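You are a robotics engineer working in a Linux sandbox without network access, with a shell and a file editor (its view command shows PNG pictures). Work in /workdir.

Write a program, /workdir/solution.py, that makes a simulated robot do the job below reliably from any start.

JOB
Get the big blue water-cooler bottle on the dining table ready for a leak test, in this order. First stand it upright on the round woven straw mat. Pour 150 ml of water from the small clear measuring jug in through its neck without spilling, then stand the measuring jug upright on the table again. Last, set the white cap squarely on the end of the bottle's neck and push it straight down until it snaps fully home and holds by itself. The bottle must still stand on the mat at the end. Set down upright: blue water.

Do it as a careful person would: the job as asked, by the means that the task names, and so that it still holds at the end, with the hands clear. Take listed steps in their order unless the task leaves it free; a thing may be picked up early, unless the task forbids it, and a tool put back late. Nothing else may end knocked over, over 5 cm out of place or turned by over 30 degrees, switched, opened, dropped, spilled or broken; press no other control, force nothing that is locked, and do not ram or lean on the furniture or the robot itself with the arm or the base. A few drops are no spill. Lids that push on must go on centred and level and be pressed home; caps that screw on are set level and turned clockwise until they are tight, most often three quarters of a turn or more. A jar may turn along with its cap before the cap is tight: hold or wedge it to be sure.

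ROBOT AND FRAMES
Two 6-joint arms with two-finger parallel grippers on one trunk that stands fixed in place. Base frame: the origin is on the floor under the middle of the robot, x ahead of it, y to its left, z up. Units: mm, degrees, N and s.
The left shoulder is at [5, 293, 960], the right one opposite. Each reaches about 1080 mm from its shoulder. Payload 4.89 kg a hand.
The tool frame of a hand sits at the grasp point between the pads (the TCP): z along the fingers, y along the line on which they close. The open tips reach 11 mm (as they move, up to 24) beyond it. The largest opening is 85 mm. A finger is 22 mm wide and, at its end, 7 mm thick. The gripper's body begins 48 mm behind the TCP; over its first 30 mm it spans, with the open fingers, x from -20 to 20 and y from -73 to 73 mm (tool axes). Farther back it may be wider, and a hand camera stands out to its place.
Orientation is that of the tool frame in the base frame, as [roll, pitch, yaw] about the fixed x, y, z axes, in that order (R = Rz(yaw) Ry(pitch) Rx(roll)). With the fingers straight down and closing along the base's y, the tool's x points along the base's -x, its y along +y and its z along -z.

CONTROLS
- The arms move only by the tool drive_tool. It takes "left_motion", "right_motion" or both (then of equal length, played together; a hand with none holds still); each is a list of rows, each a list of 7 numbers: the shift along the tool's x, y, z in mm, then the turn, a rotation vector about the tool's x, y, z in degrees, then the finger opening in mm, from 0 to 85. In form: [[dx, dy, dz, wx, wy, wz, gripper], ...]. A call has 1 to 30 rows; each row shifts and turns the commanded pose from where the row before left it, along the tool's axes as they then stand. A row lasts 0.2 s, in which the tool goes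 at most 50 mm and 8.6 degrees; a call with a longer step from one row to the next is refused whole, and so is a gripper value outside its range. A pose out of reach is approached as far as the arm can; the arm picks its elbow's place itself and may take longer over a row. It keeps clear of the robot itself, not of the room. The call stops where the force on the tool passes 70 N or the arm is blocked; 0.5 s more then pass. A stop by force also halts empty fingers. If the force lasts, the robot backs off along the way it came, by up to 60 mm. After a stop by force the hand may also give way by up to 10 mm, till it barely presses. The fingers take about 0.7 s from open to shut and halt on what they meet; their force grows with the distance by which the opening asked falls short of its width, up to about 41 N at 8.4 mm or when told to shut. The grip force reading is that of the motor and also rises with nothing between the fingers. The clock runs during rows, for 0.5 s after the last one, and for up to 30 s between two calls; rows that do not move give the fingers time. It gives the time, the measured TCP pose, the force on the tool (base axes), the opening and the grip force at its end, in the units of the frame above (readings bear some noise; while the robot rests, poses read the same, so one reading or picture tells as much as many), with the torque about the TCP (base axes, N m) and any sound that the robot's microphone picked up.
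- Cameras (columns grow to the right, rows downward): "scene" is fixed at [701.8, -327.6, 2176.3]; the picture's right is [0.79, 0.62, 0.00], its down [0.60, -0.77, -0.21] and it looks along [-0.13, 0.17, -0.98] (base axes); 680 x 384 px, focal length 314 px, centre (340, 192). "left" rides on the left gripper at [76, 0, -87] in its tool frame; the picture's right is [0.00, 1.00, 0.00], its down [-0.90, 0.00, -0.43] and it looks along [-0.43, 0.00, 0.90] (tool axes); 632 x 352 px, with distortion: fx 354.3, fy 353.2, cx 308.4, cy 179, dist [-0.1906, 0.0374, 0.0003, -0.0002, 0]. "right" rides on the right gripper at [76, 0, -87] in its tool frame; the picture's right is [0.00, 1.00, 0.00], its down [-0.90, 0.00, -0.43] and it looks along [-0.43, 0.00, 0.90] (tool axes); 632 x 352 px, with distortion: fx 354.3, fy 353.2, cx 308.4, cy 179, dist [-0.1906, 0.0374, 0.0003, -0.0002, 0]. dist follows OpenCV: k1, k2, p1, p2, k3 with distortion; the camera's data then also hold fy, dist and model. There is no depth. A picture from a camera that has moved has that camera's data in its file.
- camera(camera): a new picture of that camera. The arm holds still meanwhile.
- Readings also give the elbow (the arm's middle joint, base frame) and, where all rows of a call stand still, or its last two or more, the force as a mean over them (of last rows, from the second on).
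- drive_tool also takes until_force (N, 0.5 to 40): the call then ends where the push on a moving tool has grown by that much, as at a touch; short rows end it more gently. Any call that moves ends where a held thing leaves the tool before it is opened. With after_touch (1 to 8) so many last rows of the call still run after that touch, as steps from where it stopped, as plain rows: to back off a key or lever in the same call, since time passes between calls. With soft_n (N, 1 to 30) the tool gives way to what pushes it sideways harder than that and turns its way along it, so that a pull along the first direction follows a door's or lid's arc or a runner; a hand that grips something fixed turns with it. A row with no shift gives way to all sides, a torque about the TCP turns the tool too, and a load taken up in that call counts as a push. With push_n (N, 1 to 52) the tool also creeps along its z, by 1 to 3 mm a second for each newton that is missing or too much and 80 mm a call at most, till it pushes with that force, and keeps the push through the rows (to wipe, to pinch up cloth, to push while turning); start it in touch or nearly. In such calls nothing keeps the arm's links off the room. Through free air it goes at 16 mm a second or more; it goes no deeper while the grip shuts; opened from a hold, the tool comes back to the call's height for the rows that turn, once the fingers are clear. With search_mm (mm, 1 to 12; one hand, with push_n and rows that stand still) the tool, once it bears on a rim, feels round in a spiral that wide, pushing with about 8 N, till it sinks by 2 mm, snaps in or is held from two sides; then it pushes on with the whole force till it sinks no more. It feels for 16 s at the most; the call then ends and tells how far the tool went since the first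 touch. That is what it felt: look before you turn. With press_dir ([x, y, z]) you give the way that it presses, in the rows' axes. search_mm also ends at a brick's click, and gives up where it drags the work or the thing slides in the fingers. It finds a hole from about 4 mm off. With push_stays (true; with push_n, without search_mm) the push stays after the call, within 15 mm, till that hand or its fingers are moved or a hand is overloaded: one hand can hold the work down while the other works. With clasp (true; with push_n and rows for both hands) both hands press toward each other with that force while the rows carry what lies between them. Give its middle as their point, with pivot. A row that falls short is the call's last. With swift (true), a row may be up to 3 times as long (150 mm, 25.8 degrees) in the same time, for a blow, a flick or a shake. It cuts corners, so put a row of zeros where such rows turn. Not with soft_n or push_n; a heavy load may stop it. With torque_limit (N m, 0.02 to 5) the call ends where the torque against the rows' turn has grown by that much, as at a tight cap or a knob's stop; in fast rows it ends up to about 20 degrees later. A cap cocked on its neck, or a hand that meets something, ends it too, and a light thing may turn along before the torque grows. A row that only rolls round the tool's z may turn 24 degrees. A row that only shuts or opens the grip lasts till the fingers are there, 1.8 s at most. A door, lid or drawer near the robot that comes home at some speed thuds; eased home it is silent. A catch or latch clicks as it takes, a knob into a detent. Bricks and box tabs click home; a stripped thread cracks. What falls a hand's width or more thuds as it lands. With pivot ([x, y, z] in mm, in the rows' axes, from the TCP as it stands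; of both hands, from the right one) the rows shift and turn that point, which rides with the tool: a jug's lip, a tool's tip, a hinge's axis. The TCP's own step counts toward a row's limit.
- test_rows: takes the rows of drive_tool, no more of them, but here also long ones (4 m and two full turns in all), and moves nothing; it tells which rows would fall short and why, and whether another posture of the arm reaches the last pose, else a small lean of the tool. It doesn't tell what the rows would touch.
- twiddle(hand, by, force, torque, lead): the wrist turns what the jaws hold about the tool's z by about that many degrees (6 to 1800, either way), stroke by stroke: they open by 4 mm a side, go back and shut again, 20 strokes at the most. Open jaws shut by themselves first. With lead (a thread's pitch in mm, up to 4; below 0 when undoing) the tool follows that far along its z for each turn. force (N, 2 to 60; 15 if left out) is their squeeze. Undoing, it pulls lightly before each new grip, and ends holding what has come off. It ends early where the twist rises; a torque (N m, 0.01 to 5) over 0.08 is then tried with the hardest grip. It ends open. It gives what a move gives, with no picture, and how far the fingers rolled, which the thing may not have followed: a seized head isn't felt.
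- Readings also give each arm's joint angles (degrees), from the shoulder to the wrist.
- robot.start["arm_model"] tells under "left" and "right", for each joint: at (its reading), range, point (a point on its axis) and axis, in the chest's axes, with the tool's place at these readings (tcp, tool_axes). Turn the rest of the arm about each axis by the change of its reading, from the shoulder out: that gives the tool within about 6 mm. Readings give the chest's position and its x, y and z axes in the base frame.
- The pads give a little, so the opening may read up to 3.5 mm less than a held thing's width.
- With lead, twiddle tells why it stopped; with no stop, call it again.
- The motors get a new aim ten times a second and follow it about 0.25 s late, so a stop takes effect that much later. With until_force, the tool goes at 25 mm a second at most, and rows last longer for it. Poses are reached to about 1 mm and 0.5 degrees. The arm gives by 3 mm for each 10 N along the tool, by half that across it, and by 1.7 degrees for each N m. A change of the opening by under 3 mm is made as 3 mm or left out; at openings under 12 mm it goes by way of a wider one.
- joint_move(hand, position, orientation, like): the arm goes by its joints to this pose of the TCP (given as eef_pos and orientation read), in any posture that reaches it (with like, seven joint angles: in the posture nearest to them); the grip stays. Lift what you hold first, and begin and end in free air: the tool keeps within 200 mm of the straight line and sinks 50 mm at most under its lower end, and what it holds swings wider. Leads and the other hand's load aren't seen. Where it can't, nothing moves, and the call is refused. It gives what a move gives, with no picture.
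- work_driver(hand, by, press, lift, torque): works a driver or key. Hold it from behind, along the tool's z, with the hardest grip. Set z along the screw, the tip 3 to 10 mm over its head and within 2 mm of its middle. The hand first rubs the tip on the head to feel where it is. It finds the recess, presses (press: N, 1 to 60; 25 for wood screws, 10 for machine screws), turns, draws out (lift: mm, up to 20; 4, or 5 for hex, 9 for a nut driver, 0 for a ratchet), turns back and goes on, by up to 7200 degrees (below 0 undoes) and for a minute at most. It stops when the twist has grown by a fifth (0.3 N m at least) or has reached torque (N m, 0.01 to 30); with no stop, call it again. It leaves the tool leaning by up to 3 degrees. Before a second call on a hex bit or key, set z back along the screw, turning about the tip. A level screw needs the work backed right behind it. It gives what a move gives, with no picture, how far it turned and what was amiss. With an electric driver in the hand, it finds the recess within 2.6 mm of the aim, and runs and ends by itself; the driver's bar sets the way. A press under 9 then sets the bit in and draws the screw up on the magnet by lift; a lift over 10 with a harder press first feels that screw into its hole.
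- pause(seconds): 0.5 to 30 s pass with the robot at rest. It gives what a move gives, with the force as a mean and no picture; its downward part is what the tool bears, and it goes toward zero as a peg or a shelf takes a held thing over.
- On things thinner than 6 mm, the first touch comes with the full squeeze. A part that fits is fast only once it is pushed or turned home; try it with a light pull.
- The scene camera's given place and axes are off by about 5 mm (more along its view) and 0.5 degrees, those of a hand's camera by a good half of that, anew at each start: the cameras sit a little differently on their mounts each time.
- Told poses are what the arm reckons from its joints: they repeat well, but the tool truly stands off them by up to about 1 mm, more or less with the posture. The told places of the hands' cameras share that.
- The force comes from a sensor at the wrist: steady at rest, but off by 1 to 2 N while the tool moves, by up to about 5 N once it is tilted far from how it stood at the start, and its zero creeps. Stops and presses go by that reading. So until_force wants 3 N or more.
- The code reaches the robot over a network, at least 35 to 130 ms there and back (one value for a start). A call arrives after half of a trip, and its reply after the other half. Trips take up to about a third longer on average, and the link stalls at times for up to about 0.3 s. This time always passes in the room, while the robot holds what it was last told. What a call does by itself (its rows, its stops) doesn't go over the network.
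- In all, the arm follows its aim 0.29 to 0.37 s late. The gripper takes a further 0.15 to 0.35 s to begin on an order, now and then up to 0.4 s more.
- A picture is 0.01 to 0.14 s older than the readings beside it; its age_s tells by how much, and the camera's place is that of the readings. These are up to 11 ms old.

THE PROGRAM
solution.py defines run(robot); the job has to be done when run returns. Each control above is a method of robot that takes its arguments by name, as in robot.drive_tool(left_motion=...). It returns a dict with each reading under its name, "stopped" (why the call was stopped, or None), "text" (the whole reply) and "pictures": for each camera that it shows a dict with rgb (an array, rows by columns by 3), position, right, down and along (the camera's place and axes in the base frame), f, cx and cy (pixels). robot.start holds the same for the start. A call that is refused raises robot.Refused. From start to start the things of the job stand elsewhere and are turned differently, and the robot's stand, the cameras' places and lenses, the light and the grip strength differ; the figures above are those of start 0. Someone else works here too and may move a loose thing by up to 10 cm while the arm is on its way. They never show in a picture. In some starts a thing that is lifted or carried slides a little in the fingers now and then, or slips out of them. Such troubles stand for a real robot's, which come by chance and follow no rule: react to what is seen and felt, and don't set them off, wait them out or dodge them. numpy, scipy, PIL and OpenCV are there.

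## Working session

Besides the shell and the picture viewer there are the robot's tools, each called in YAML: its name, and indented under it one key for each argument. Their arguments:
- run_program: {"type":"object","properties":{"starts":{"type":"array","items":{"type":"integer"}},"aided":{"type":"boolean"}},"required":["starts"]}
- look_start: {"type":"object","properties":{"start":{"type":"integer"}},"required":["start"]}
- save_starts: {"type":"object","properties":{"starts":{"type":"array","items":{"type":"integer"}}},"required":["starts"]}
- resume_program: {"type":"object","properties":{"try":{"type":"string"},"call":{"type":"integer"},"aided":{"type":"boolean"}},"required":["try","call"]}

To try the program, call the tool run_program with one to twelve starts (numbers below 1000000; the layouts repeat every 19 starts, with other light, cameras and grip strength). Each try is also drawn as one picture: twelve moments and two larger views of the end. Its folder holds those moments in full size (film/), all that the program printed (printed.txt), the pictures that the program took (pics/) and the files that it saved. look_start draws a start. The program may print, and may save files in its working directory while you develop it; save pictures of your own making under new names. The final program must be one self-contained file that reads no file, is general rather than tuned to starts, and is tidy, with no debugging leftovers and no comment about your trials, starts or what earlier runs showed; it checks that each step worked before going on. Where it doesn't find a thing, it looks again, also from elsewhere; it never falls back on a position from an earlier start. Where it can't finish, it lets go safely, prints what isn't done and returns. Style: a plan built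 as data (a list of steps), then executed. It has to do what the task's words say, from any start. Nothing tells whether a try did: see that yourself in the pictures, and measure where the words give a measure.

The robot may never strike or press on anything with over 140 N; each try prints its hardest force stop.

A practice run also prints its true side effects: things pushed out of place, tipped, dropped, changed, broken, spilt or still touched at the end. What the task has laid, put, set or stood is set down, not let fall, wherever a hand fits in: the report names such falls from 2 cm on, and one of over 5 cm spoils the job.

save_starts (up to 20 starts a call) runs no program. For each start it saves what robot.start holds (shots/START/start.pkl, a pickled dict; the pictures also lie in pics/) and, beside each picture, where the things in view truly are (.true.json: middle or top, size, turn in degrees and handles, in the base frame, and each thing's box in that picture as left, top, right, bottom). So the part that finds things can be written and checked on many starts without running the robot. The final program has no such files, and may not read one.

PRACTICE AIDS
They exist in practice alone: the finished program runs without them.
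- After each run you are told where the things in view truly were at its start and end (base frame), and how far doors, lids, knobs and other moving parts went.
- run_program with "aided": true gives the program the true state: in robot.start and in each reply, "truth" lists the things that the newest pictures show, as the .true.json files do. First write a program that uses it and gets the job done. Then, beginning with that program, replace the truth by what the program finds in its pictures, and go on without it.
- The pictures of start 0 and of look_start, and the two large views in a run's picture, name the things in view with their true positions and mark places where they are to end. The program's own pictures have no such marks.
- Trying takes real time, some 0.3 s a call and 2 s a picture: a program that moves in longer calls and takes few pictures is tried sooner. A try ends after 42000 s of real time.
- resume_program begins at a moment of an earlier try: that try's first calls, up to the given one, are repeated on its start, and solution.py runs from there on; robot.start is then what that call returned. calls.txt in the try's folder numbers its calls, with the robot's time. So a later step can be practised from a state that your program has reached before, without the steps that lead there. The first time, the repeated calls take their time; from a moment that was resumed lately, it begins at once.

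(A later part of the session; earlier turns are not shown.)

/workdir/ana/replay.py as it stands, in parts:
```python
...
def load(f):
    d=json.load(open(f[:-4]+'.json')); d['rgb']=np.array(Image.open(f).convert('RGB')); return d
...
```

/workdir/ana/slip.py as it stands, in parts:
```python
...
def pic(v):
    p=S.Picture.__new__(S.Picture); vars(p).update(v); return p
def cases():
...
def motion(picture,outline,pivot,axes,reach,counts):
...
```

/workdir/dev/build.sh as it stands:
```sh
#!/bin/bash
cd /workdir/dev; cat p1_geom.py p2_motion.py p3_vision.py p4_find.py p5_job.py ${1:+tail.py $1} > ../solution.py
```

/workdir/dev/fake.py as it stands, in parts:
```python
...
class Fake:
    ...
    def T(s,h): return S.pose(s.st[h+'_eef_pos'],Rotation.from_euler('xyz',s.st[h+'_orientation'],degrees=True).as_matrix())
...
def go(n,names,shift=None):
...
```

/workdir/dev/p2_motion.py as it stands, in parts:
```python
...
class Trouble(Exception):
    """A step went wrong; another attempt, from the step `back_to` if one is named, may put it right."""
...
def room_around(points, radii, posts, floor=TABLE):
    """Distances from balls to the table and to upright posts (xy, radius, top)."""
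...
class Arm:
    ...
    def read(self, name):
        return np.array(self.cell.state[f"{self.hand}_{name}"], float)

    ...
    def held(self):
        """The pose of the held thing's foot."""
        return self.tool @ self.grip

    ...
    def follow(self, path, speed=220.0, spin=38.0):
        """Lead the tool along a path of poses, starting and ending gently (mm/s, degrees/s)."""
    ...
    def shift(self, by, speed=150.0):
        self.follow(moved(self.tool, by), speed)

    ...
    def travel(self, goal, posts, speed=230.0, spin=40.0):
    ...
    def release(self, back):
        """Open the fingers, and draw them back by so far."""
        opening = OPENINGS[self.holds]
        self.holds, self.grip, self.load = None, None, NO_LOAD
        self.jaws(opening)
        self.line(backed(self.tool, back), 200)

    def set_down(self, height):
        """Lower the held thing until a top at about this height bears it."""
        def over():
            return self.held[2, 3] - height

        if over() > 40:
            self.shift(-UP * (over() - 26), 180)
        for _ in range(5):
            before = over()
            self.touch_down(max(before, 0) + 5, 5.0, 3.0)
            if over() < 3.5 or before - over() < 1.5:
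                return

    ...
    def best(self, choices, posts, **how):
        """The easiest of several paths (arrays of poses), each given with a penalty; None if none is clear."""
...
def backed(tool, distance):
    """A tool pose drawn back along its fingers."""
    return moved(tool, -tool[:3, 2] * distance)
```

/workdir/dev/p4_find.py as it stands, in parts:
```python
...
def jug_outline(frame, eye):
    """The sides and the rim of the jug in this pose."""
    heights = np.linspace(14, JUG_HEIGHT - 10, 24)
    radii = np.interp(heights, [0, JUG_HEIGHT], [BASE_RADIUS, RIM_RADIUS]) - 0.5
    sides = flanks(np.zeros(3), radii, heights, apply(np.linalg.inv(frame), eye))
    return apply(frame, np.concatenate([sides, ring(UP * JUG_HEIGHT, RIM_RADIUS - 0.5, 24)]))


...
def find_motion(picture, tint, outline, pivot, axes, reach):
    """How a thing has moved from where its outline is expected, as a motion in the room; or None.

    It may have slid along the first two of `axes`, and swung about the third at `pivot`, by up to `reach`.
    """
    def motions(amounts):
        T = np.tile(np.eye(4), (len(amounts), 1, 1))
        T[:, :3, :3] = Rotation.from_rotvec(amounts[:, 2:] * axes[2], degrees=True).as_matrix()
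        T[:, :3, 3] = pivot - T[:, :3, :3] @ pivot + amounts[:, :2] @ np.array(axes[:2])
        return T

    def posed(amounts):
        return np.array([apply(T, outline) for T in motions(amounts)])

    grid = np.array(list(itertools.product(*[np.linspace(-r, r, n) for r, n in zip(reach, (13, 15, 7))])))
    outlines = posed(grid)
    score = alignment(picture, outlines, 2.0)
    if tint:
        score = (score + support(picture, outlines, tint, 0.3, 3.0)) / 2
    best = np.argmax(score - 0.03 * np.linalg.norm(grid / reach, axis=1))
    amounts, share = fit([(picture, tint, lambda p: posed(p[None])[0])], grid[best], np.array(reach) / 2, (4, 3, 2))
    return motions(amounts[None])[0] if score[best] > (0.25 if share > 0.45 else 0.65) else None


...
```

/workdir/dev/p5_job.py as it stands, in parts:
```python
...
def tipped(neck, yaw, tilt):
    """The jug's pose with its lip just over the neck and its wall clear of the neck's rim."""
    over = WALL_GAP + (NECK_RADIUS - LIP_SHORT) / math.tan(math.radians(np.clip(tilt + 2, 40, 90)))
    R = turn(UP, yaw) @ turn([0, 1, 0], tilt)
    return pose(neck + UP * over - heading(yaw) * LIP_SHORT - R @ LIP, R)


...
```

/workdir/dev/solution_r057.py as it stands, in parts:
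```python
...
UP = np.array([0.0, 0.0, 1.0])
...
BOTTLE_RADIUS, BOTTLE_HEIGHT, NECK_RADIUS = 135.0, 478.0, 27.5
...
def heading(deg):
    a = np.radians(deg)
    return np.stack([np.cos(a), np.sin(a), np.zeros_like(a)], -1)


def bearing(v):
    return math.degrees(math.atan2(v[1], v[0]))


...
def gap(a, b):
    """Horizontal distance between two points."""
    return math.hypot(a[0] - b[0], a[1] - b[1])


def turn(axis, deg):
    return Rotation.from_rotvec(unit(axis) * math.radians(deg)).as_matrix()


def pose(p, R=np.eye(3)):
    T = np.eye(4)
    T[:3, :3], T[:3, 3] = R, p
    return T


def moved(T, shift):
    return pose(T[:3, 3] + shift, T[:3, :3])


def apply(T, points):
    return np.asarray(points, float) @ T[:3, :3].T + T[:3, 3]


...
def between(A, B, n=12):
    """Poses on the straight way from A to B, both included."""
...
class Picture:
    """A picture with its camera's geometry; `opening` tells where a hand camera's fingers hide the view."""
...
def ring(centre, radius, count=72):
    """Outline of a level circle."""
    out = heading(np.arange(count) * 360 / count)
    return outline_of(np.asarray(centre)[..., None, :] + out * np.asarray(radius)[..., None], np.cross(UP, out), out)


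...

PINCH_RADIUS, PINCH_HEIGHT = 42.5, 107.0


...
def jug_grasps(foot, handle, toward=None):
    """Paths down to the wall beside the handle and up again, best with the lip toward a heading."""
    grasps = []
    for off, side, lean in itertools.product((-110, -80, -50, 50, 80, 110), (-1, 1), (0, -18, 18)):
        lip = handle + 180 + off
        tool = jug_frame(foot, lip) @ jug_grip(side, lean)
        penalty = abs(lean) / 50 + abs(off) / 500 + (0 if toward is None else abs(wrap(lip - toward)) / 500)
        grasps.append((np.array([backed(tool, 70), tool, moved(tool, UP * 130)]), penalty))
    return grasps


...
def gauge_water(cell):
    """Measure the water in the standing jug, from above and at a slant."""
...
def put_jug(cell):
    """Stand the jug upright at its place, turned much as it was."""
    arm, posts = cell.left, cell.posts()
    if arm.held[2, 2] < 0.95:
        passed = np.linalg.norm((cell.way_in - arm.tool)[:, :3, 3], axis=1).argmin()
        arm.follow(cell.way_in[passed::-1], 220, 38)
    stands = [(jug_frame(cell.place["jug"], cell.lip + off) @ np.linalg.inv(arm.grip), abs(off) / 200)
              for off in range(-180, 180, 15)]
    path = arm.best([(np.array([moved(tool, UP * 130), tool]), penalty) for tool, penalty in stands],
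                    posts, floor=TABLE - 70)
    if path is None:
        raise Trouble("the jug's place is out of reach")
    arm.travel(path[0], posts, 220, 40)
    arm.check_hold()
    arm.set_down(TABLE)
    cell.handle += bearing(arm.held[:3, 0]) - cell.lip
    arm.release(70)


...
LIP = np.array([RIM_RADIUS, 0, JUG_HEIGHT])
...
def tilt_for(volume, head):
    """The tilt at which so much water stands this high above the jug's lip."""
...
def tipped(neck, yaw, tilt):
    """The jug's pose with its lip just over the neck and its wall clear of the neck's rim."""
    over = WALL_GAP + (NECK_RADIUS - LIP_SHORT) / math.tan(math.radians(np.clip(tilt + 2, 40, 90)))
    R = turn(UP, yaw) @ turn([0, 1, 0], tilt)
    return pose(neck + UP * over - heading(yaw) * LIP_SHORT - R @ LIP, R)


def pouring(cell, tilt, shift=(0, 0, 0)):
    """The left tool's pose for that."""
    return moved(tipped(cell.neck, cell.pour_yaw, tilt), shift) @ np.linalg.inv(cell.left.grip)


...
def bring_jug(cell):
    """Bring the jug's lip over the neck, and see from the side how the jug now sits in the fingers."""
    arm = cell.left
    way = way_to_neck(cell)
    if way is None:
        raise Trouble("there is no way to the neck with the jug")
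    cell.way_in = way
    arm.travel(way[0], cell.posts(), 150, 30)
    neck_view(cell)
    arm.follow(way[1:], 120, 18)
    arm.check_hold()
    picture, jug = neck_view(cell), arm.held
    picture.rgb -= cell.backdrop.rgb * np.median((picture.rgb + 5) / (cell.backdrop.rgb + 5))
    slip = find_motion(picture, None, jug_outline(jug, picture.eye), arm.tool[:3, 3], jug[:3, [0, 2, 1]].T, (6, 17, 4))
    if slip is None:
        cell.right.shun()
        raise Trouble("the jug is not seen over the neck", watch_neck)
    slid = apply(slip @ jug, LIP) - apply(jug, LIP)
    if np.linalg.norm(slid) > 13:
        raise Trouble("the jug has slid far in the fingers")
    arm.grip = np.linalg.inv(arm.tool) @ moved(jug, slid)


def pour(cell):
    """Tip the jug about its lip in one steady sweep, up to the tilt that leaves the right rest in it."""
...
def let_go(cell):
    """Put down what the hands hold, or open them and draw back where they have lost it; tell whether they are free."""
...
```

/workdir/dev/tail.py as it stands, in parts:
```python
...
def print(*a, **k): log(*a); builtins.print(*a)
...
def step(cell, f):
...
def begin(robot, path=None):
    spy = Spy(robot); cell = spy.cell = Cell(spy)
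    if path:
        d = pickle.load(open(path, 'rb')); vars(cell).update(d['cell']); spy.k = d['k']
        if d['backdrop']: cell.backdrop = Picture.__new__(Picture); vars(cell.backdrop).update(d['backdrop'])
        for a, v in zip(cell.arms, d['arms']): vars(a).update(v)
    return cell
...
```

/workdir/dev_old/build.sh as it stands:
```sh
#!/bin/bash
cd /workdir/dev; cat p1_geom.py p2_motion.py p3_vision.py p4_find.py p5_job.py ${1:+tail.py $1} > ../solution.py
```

```bash
cd /workdir/dev; for f in p2_motion p4_find p5_job; do cp $f.py $f.r057; done; python3 - <<'E'
def edit(f,*pairs):
    s=open(f).read()
    for a,b in pairs:
        assert s.count(a)==1,a
        s=s.replace(a,b)
    open(f,'w').write(s)
edit('p5_job.py',
("PINCH_RADIUS, PINCH_HEIGHT = 42.5, 107.0\n","""PINCH_RADIUS, PINCH_HEIGHT = 42.5, 94.0
# How far the wall may slide out of the pinch and still lie along the whole length of the pads.
SLIDE_ROOM = 24.0
"""),
("np.array([backed(tool, 70), tool, moved(tool, UP * 130)])","np.array([backed(tool, 83), tool, moved(tool, UP * 130)])"),
("""    cell.handle += bearing(arm.held[:3, 0]) - cell.lip
    arm.release(70)""","""    cell.handle += bearing(arm.held[:3, 0]) - cell.lip
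    arm.release(83)"""),
("""    slip = find_motion(picture, None, jug_outline(jug, picture.eye), arm.tool[:3, 3], jug[:3, [0, 2, 1]].T, (6, 17, 4))
""","""    lower = moved(jug, -jug[:3, 2] * SLIDE_ROOM * 0.75)
    slip = find_motion(picture, None, jug_outline(lower, picture.eye), arm.tool[:3, 3], jug[:3, [0, 2, 1]].T,
                       (6, SLIDE_ROOM + 4, 4))
"""),
("""    slid = apply(slip @ jug, LIP) - apply(jug, LIP)
    if np.linalg.norm(slid) > 13:
        raise Trouble("the jug has slid far in the fingers")
    arm.grip = np.linalg.inv(arm.tool) @ moved(jug, slid)
""","""    slid = apply(slip @ lower, LIP) - apply(jug, LIP)
    arm.grip = np.linalg.inv(arm.tool) @ moved(jug, slid)
    if np.linalg.norm(slid) > SLIDE_ROOM:
        raise Trouble("the jug has slid far in the fingers")
"""),
("How far the wall may slide out of the pinch and still lie along the whole length of the pads.","How far the wall may slide out of the pinch and still be held firmly."))
edit('p4_find.py',
("""    grid = np.array(list(itertools.product(*[np.linspace(-r, r, n) for r, n in zip(reach, (13, 15, 7))])))
""","""    counts = 13, max(15, round(reach[1])), 7
    grid = np.array(list(itertools.product(*[np.linspace(-r, r, n) for r, n in zip(reach, counts)])))
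"""))
edit('p2_motion.py',
("""        if over() > 40:
            self.shift(-UP * (over() - 26), 180)
""","""        if over() > 50:
            self.shift(-UP * (over() - 36), 180)
"""))
E
./build.sh; cd ..; cp solution.py dev/solution_new.py; awk 'length>120' solution.py | wc -l
cat > ana/slip2.py <<'E'
import sys; sys.path.insert(0,'/workdir/ana')
from slip import *
for i,(name,p,jug,tool,true) in enumerate(cases()):
    if i%2!=int(sys.argv[1]): continue
    lower=S.moved(jug,-jug[:3,2]*18)
    m=S.find_motion(p,None,S.jug_outline(lower,p.eye),tool[:3,3],jug[:3,[0,2,1]].T,(6,28,4))
    o,_,_=motion(p,S.jug_outline(jug,p.eye),tool[:3,3],jug[:3,[0,2,1]].T,(6,17,4),(13,15,7))
    old=(S.apply(o@jug,S.LIP)-S.apply(jug,S.LIP))@jug[:3,:3]
    new=None if m is None else (S.apply(m@lower,S.LIP)-S.apply(jug,S.LIP))@jug[:3,:3]
    print(name,true and float(true[0]),old,new,'DIFF' if new is None or np.abs(new-old).max()>1.2 else '')
E
export SOL=/workdir/dev/solution_new.py OMP_NUM_THREADS=1; (python3 ana/slip2.py 0 > /tmp/a.txt 2>&1 & python3 ana/slip2.py 1 > /tmp/b.txt 2>&1; wait); cat /tmp/a.txt /tmp/b.txt | wc -l; cat /tmp/a.txt /tmp/b.txt | grep -e DIFF -e Error
cat > ana/way.py <<'E'
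import sys; sys.path.insert(0,'/workdir/dev')
import fake; from fake import S,np
pts=np.concatenate([S.ring(S.UP*h,40+h*.037,24)[:,0] for h in (0,30,60,90,125)])
b=S.bring_jug
def bring(cell):
    g=cell.left.grip; b(cell); W=np.concatenate([S.between(a,c,4) for a,c in zip(cell.way_in,cell.way_in[1:])])
    posts=[p for p in cell.posts() if p[2]>S.TABLE+200]
    print('   room with slide',[round(min(S.room_around(S.apply(T@g,pts-S.UP*s),0,posts).min() for T in W)) for s in (0,15,25,35)],'lean',round(np.degrees(np.arccos(min(1,-g[2,2])))),end=' ')
S.bring_jug=bring
fake.S.find_motion=lambda p,t,o,pv,ax,r: S.pose(ax[1]*18) if r[1]==28 else np.eye(4)
for n in eval(sys.argv[1]): fake.go(n,"find_things true_camera make_room place_bottle gauge_neck watch_neck gauge_water take_jug bring_jug pour put_jug check_amount take_cap bring_cap seat_cap".split())
E
(python3 ana/way.py "range(10)" > /tmp/a.txt 2>&1 & python3 ana/way.py "range(10,19)" > /tmp/b.txt 2>&1; wait); cat /tmp/a.txt /tmp/b.txt | cut -c1-170; cp dev/solution_r057.py solution.py
```

```text
0
61
1002/077 None [ 1.   0.  -3.1] [-4.9 -0.  -1.8] DIFF
1003/088 None [ -0.8   0.  -18.4] [ -0.8   0.  -16.5] DIFF
1003/136 None [ -1.4   0.  -24. ] [ -1.8   0.  -20.3] DIFF
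1004/076 None [ 1.1  0.  -1.7] [-1.2 -0.  -0.8] DIFF
024_start117 -0.3 [-0.4  0.  -2.9] [-2.3  0.  -2.4] DIFF
028_start33 -1.7 [ 0.6 -0.   1. ] [ 0.9  0.  -1.2] DIFF
1003/111 None [ 1.1  0.  -8.8] [ -3.2   0.  -30.8] DIFF
024_start118 -1.5 [ 1.7 -0.   1.7] [-0.1  0.   0.6] DIFF
037_start136 -1.0 [-2.6  0.  -3.8] None DIFF
   room with slide [16, 13, 11, 11] lean 0  0 27 cap [850. 201.]->[850. 201.] 139 | room (-4, 'put_jug:left') ease (22, 'true_camera') pics 23 cpu 1 {} [595. 107.]
   room with slide [16, 13, 11, 11] lean 0  1 60 cap [849. 149.]->[789. 239.] 165 | room (-4, 'put_jug:left') ease (5, 'true_camera') pics 25 cpu 1 {} [543. 124.]
   room with slide [16, 13, 11, 11] lean 0  2 27 cap [849. 252.]->[849. 252.] 123 | room (-4, 'put_jug:left') ease (14, 'place_bottle') pics 23 cpu 1 {} [541.  72.]
   room with slide [16, 13, 11, 11] lean 0  3 57 cap [850. 200.]->[820. 410.] 168 | room (-4, 'put_jug:left') ease (20, 'place_bottle') pics 25 cpu 1 {} [641. 235.]
   room with slide [16, 13, 11, 11] lean 0  4 57 cap [851. 200.]->[821. 320.] 157 | room (-4, 'put_jug:left') ease (21, 'place_bottle') pics 25 cpu 1 {} [575. 194.]
   room with slide [21, 22, 25, 20] lean 0  5 67 cap [849. 197.]->[849. 497.] 172 | room (-4, 'put_jug:left') ease (6, 'true_camera') pics 25 cpu 2 {} [559. 181.]
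   room with slide [17, 10, 4, 0] lean 0  6 33 cap [849. 252.]->[849. 252.] 134 | room (-4, 'put_jug:left') ease (22, 'true_camera') pics 23 cpu 1 {} [766.  38.]
   room with slide [16, 13, 11, 11] lean 0  7 27 cap [850. 201.]->[850. 201.] 136 | room (-4, 'put_jug:left') ease (19, 'true_camera') pics 23 cpu 1 {} [552.  26.]
   room with slide [16, 13, 11, 11] lean 0  8 56 cap [850. 147.]->[820. 267.] 165 | room (-4, 'put_jug:left') ease (24, 'place_bottle') pics 25 cpu 1 {} [572. 167.]
   room with slide [16, 13, 11, 11] lean 0  9 28 cap [850. 250.]->[850. 250.] 129 | room (-4, 'put_jug:left') ease (18, 'true_camera') pics 23 cpu 1 {} [566. 123.]
   room with slide [16, 13, 11, 11] lean 0 10 27 cap [852. 199.]->[852. 199.] 133 | room (-4, 'put_jug:left') ease (21, 'true_camera') pics 23 cpu 1 {} [541.  53.]
   room with slide [16, 13, 11, 11] lean 0 11 27 cap [900. 199.]->[900. 199.] 136 | room (-4, 'put_jug:left') ease (17, 'true_camera') pics 23 cpu 1 {} [624.  80.]
   room with slide [21, 22, 25, 20] lean 0 12 27 cap [848. 199.]->[848. 199.] 131 | room (-4, 'put_jug:left') ease (21, 'true_camera') pics 23 cpu 1 {} [551. 124.]
   room with slide [16, 13, 11, 11] lean 0 13 61 cap [849. 200.]->[609. 410.] 163 | room (-4, 'put_jug:left') ease (13, 'true_camera') pics 25 cpu 2 {} [542. 144.]
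   room with slide [16, 13, 11, 11] lean 0 14 57 cap [849. 199.]->[669. 379.] 161 | room (-4, 'put_jug:left') ease (18, 'gauge_water') pics 25 cpu 2 {} [553. 145.]
   room with slide [16, 13, 11, 11] lean 0 15 27 cap [850. 146.]->[850. 146.] 135 | room (-4, 'put_jug:left') ease (14, 'true_camera') pics 23 cpu 1 {} [581.  94.]
   room with slide [21, 22, 25, 20] lean 0 16 58 cap [901. 200.]->[721. 500.] 163 | room (-4, 'put_jug:left') ease (19, 'place_bottle') pics 25 cpu 2 {} [589. 256.]
   room with slide [16, 13, 11, 11] lean 0 17 60 cap [850. 200.]->[790. 290.] 163 | room (-4, 'put_jug:left') ease (21, 'true_camera') pics 25 cpu 1 {} [544. 194.]
   room with slide [16, 13, 11, 11] lean 0 18 57 cap [900. 202.]->[810. 442.] 163 | room (-4, 'put_jug:left') ease (20, 'place_bottle') pics 25 cpu 2 {} [596. 287.]
```

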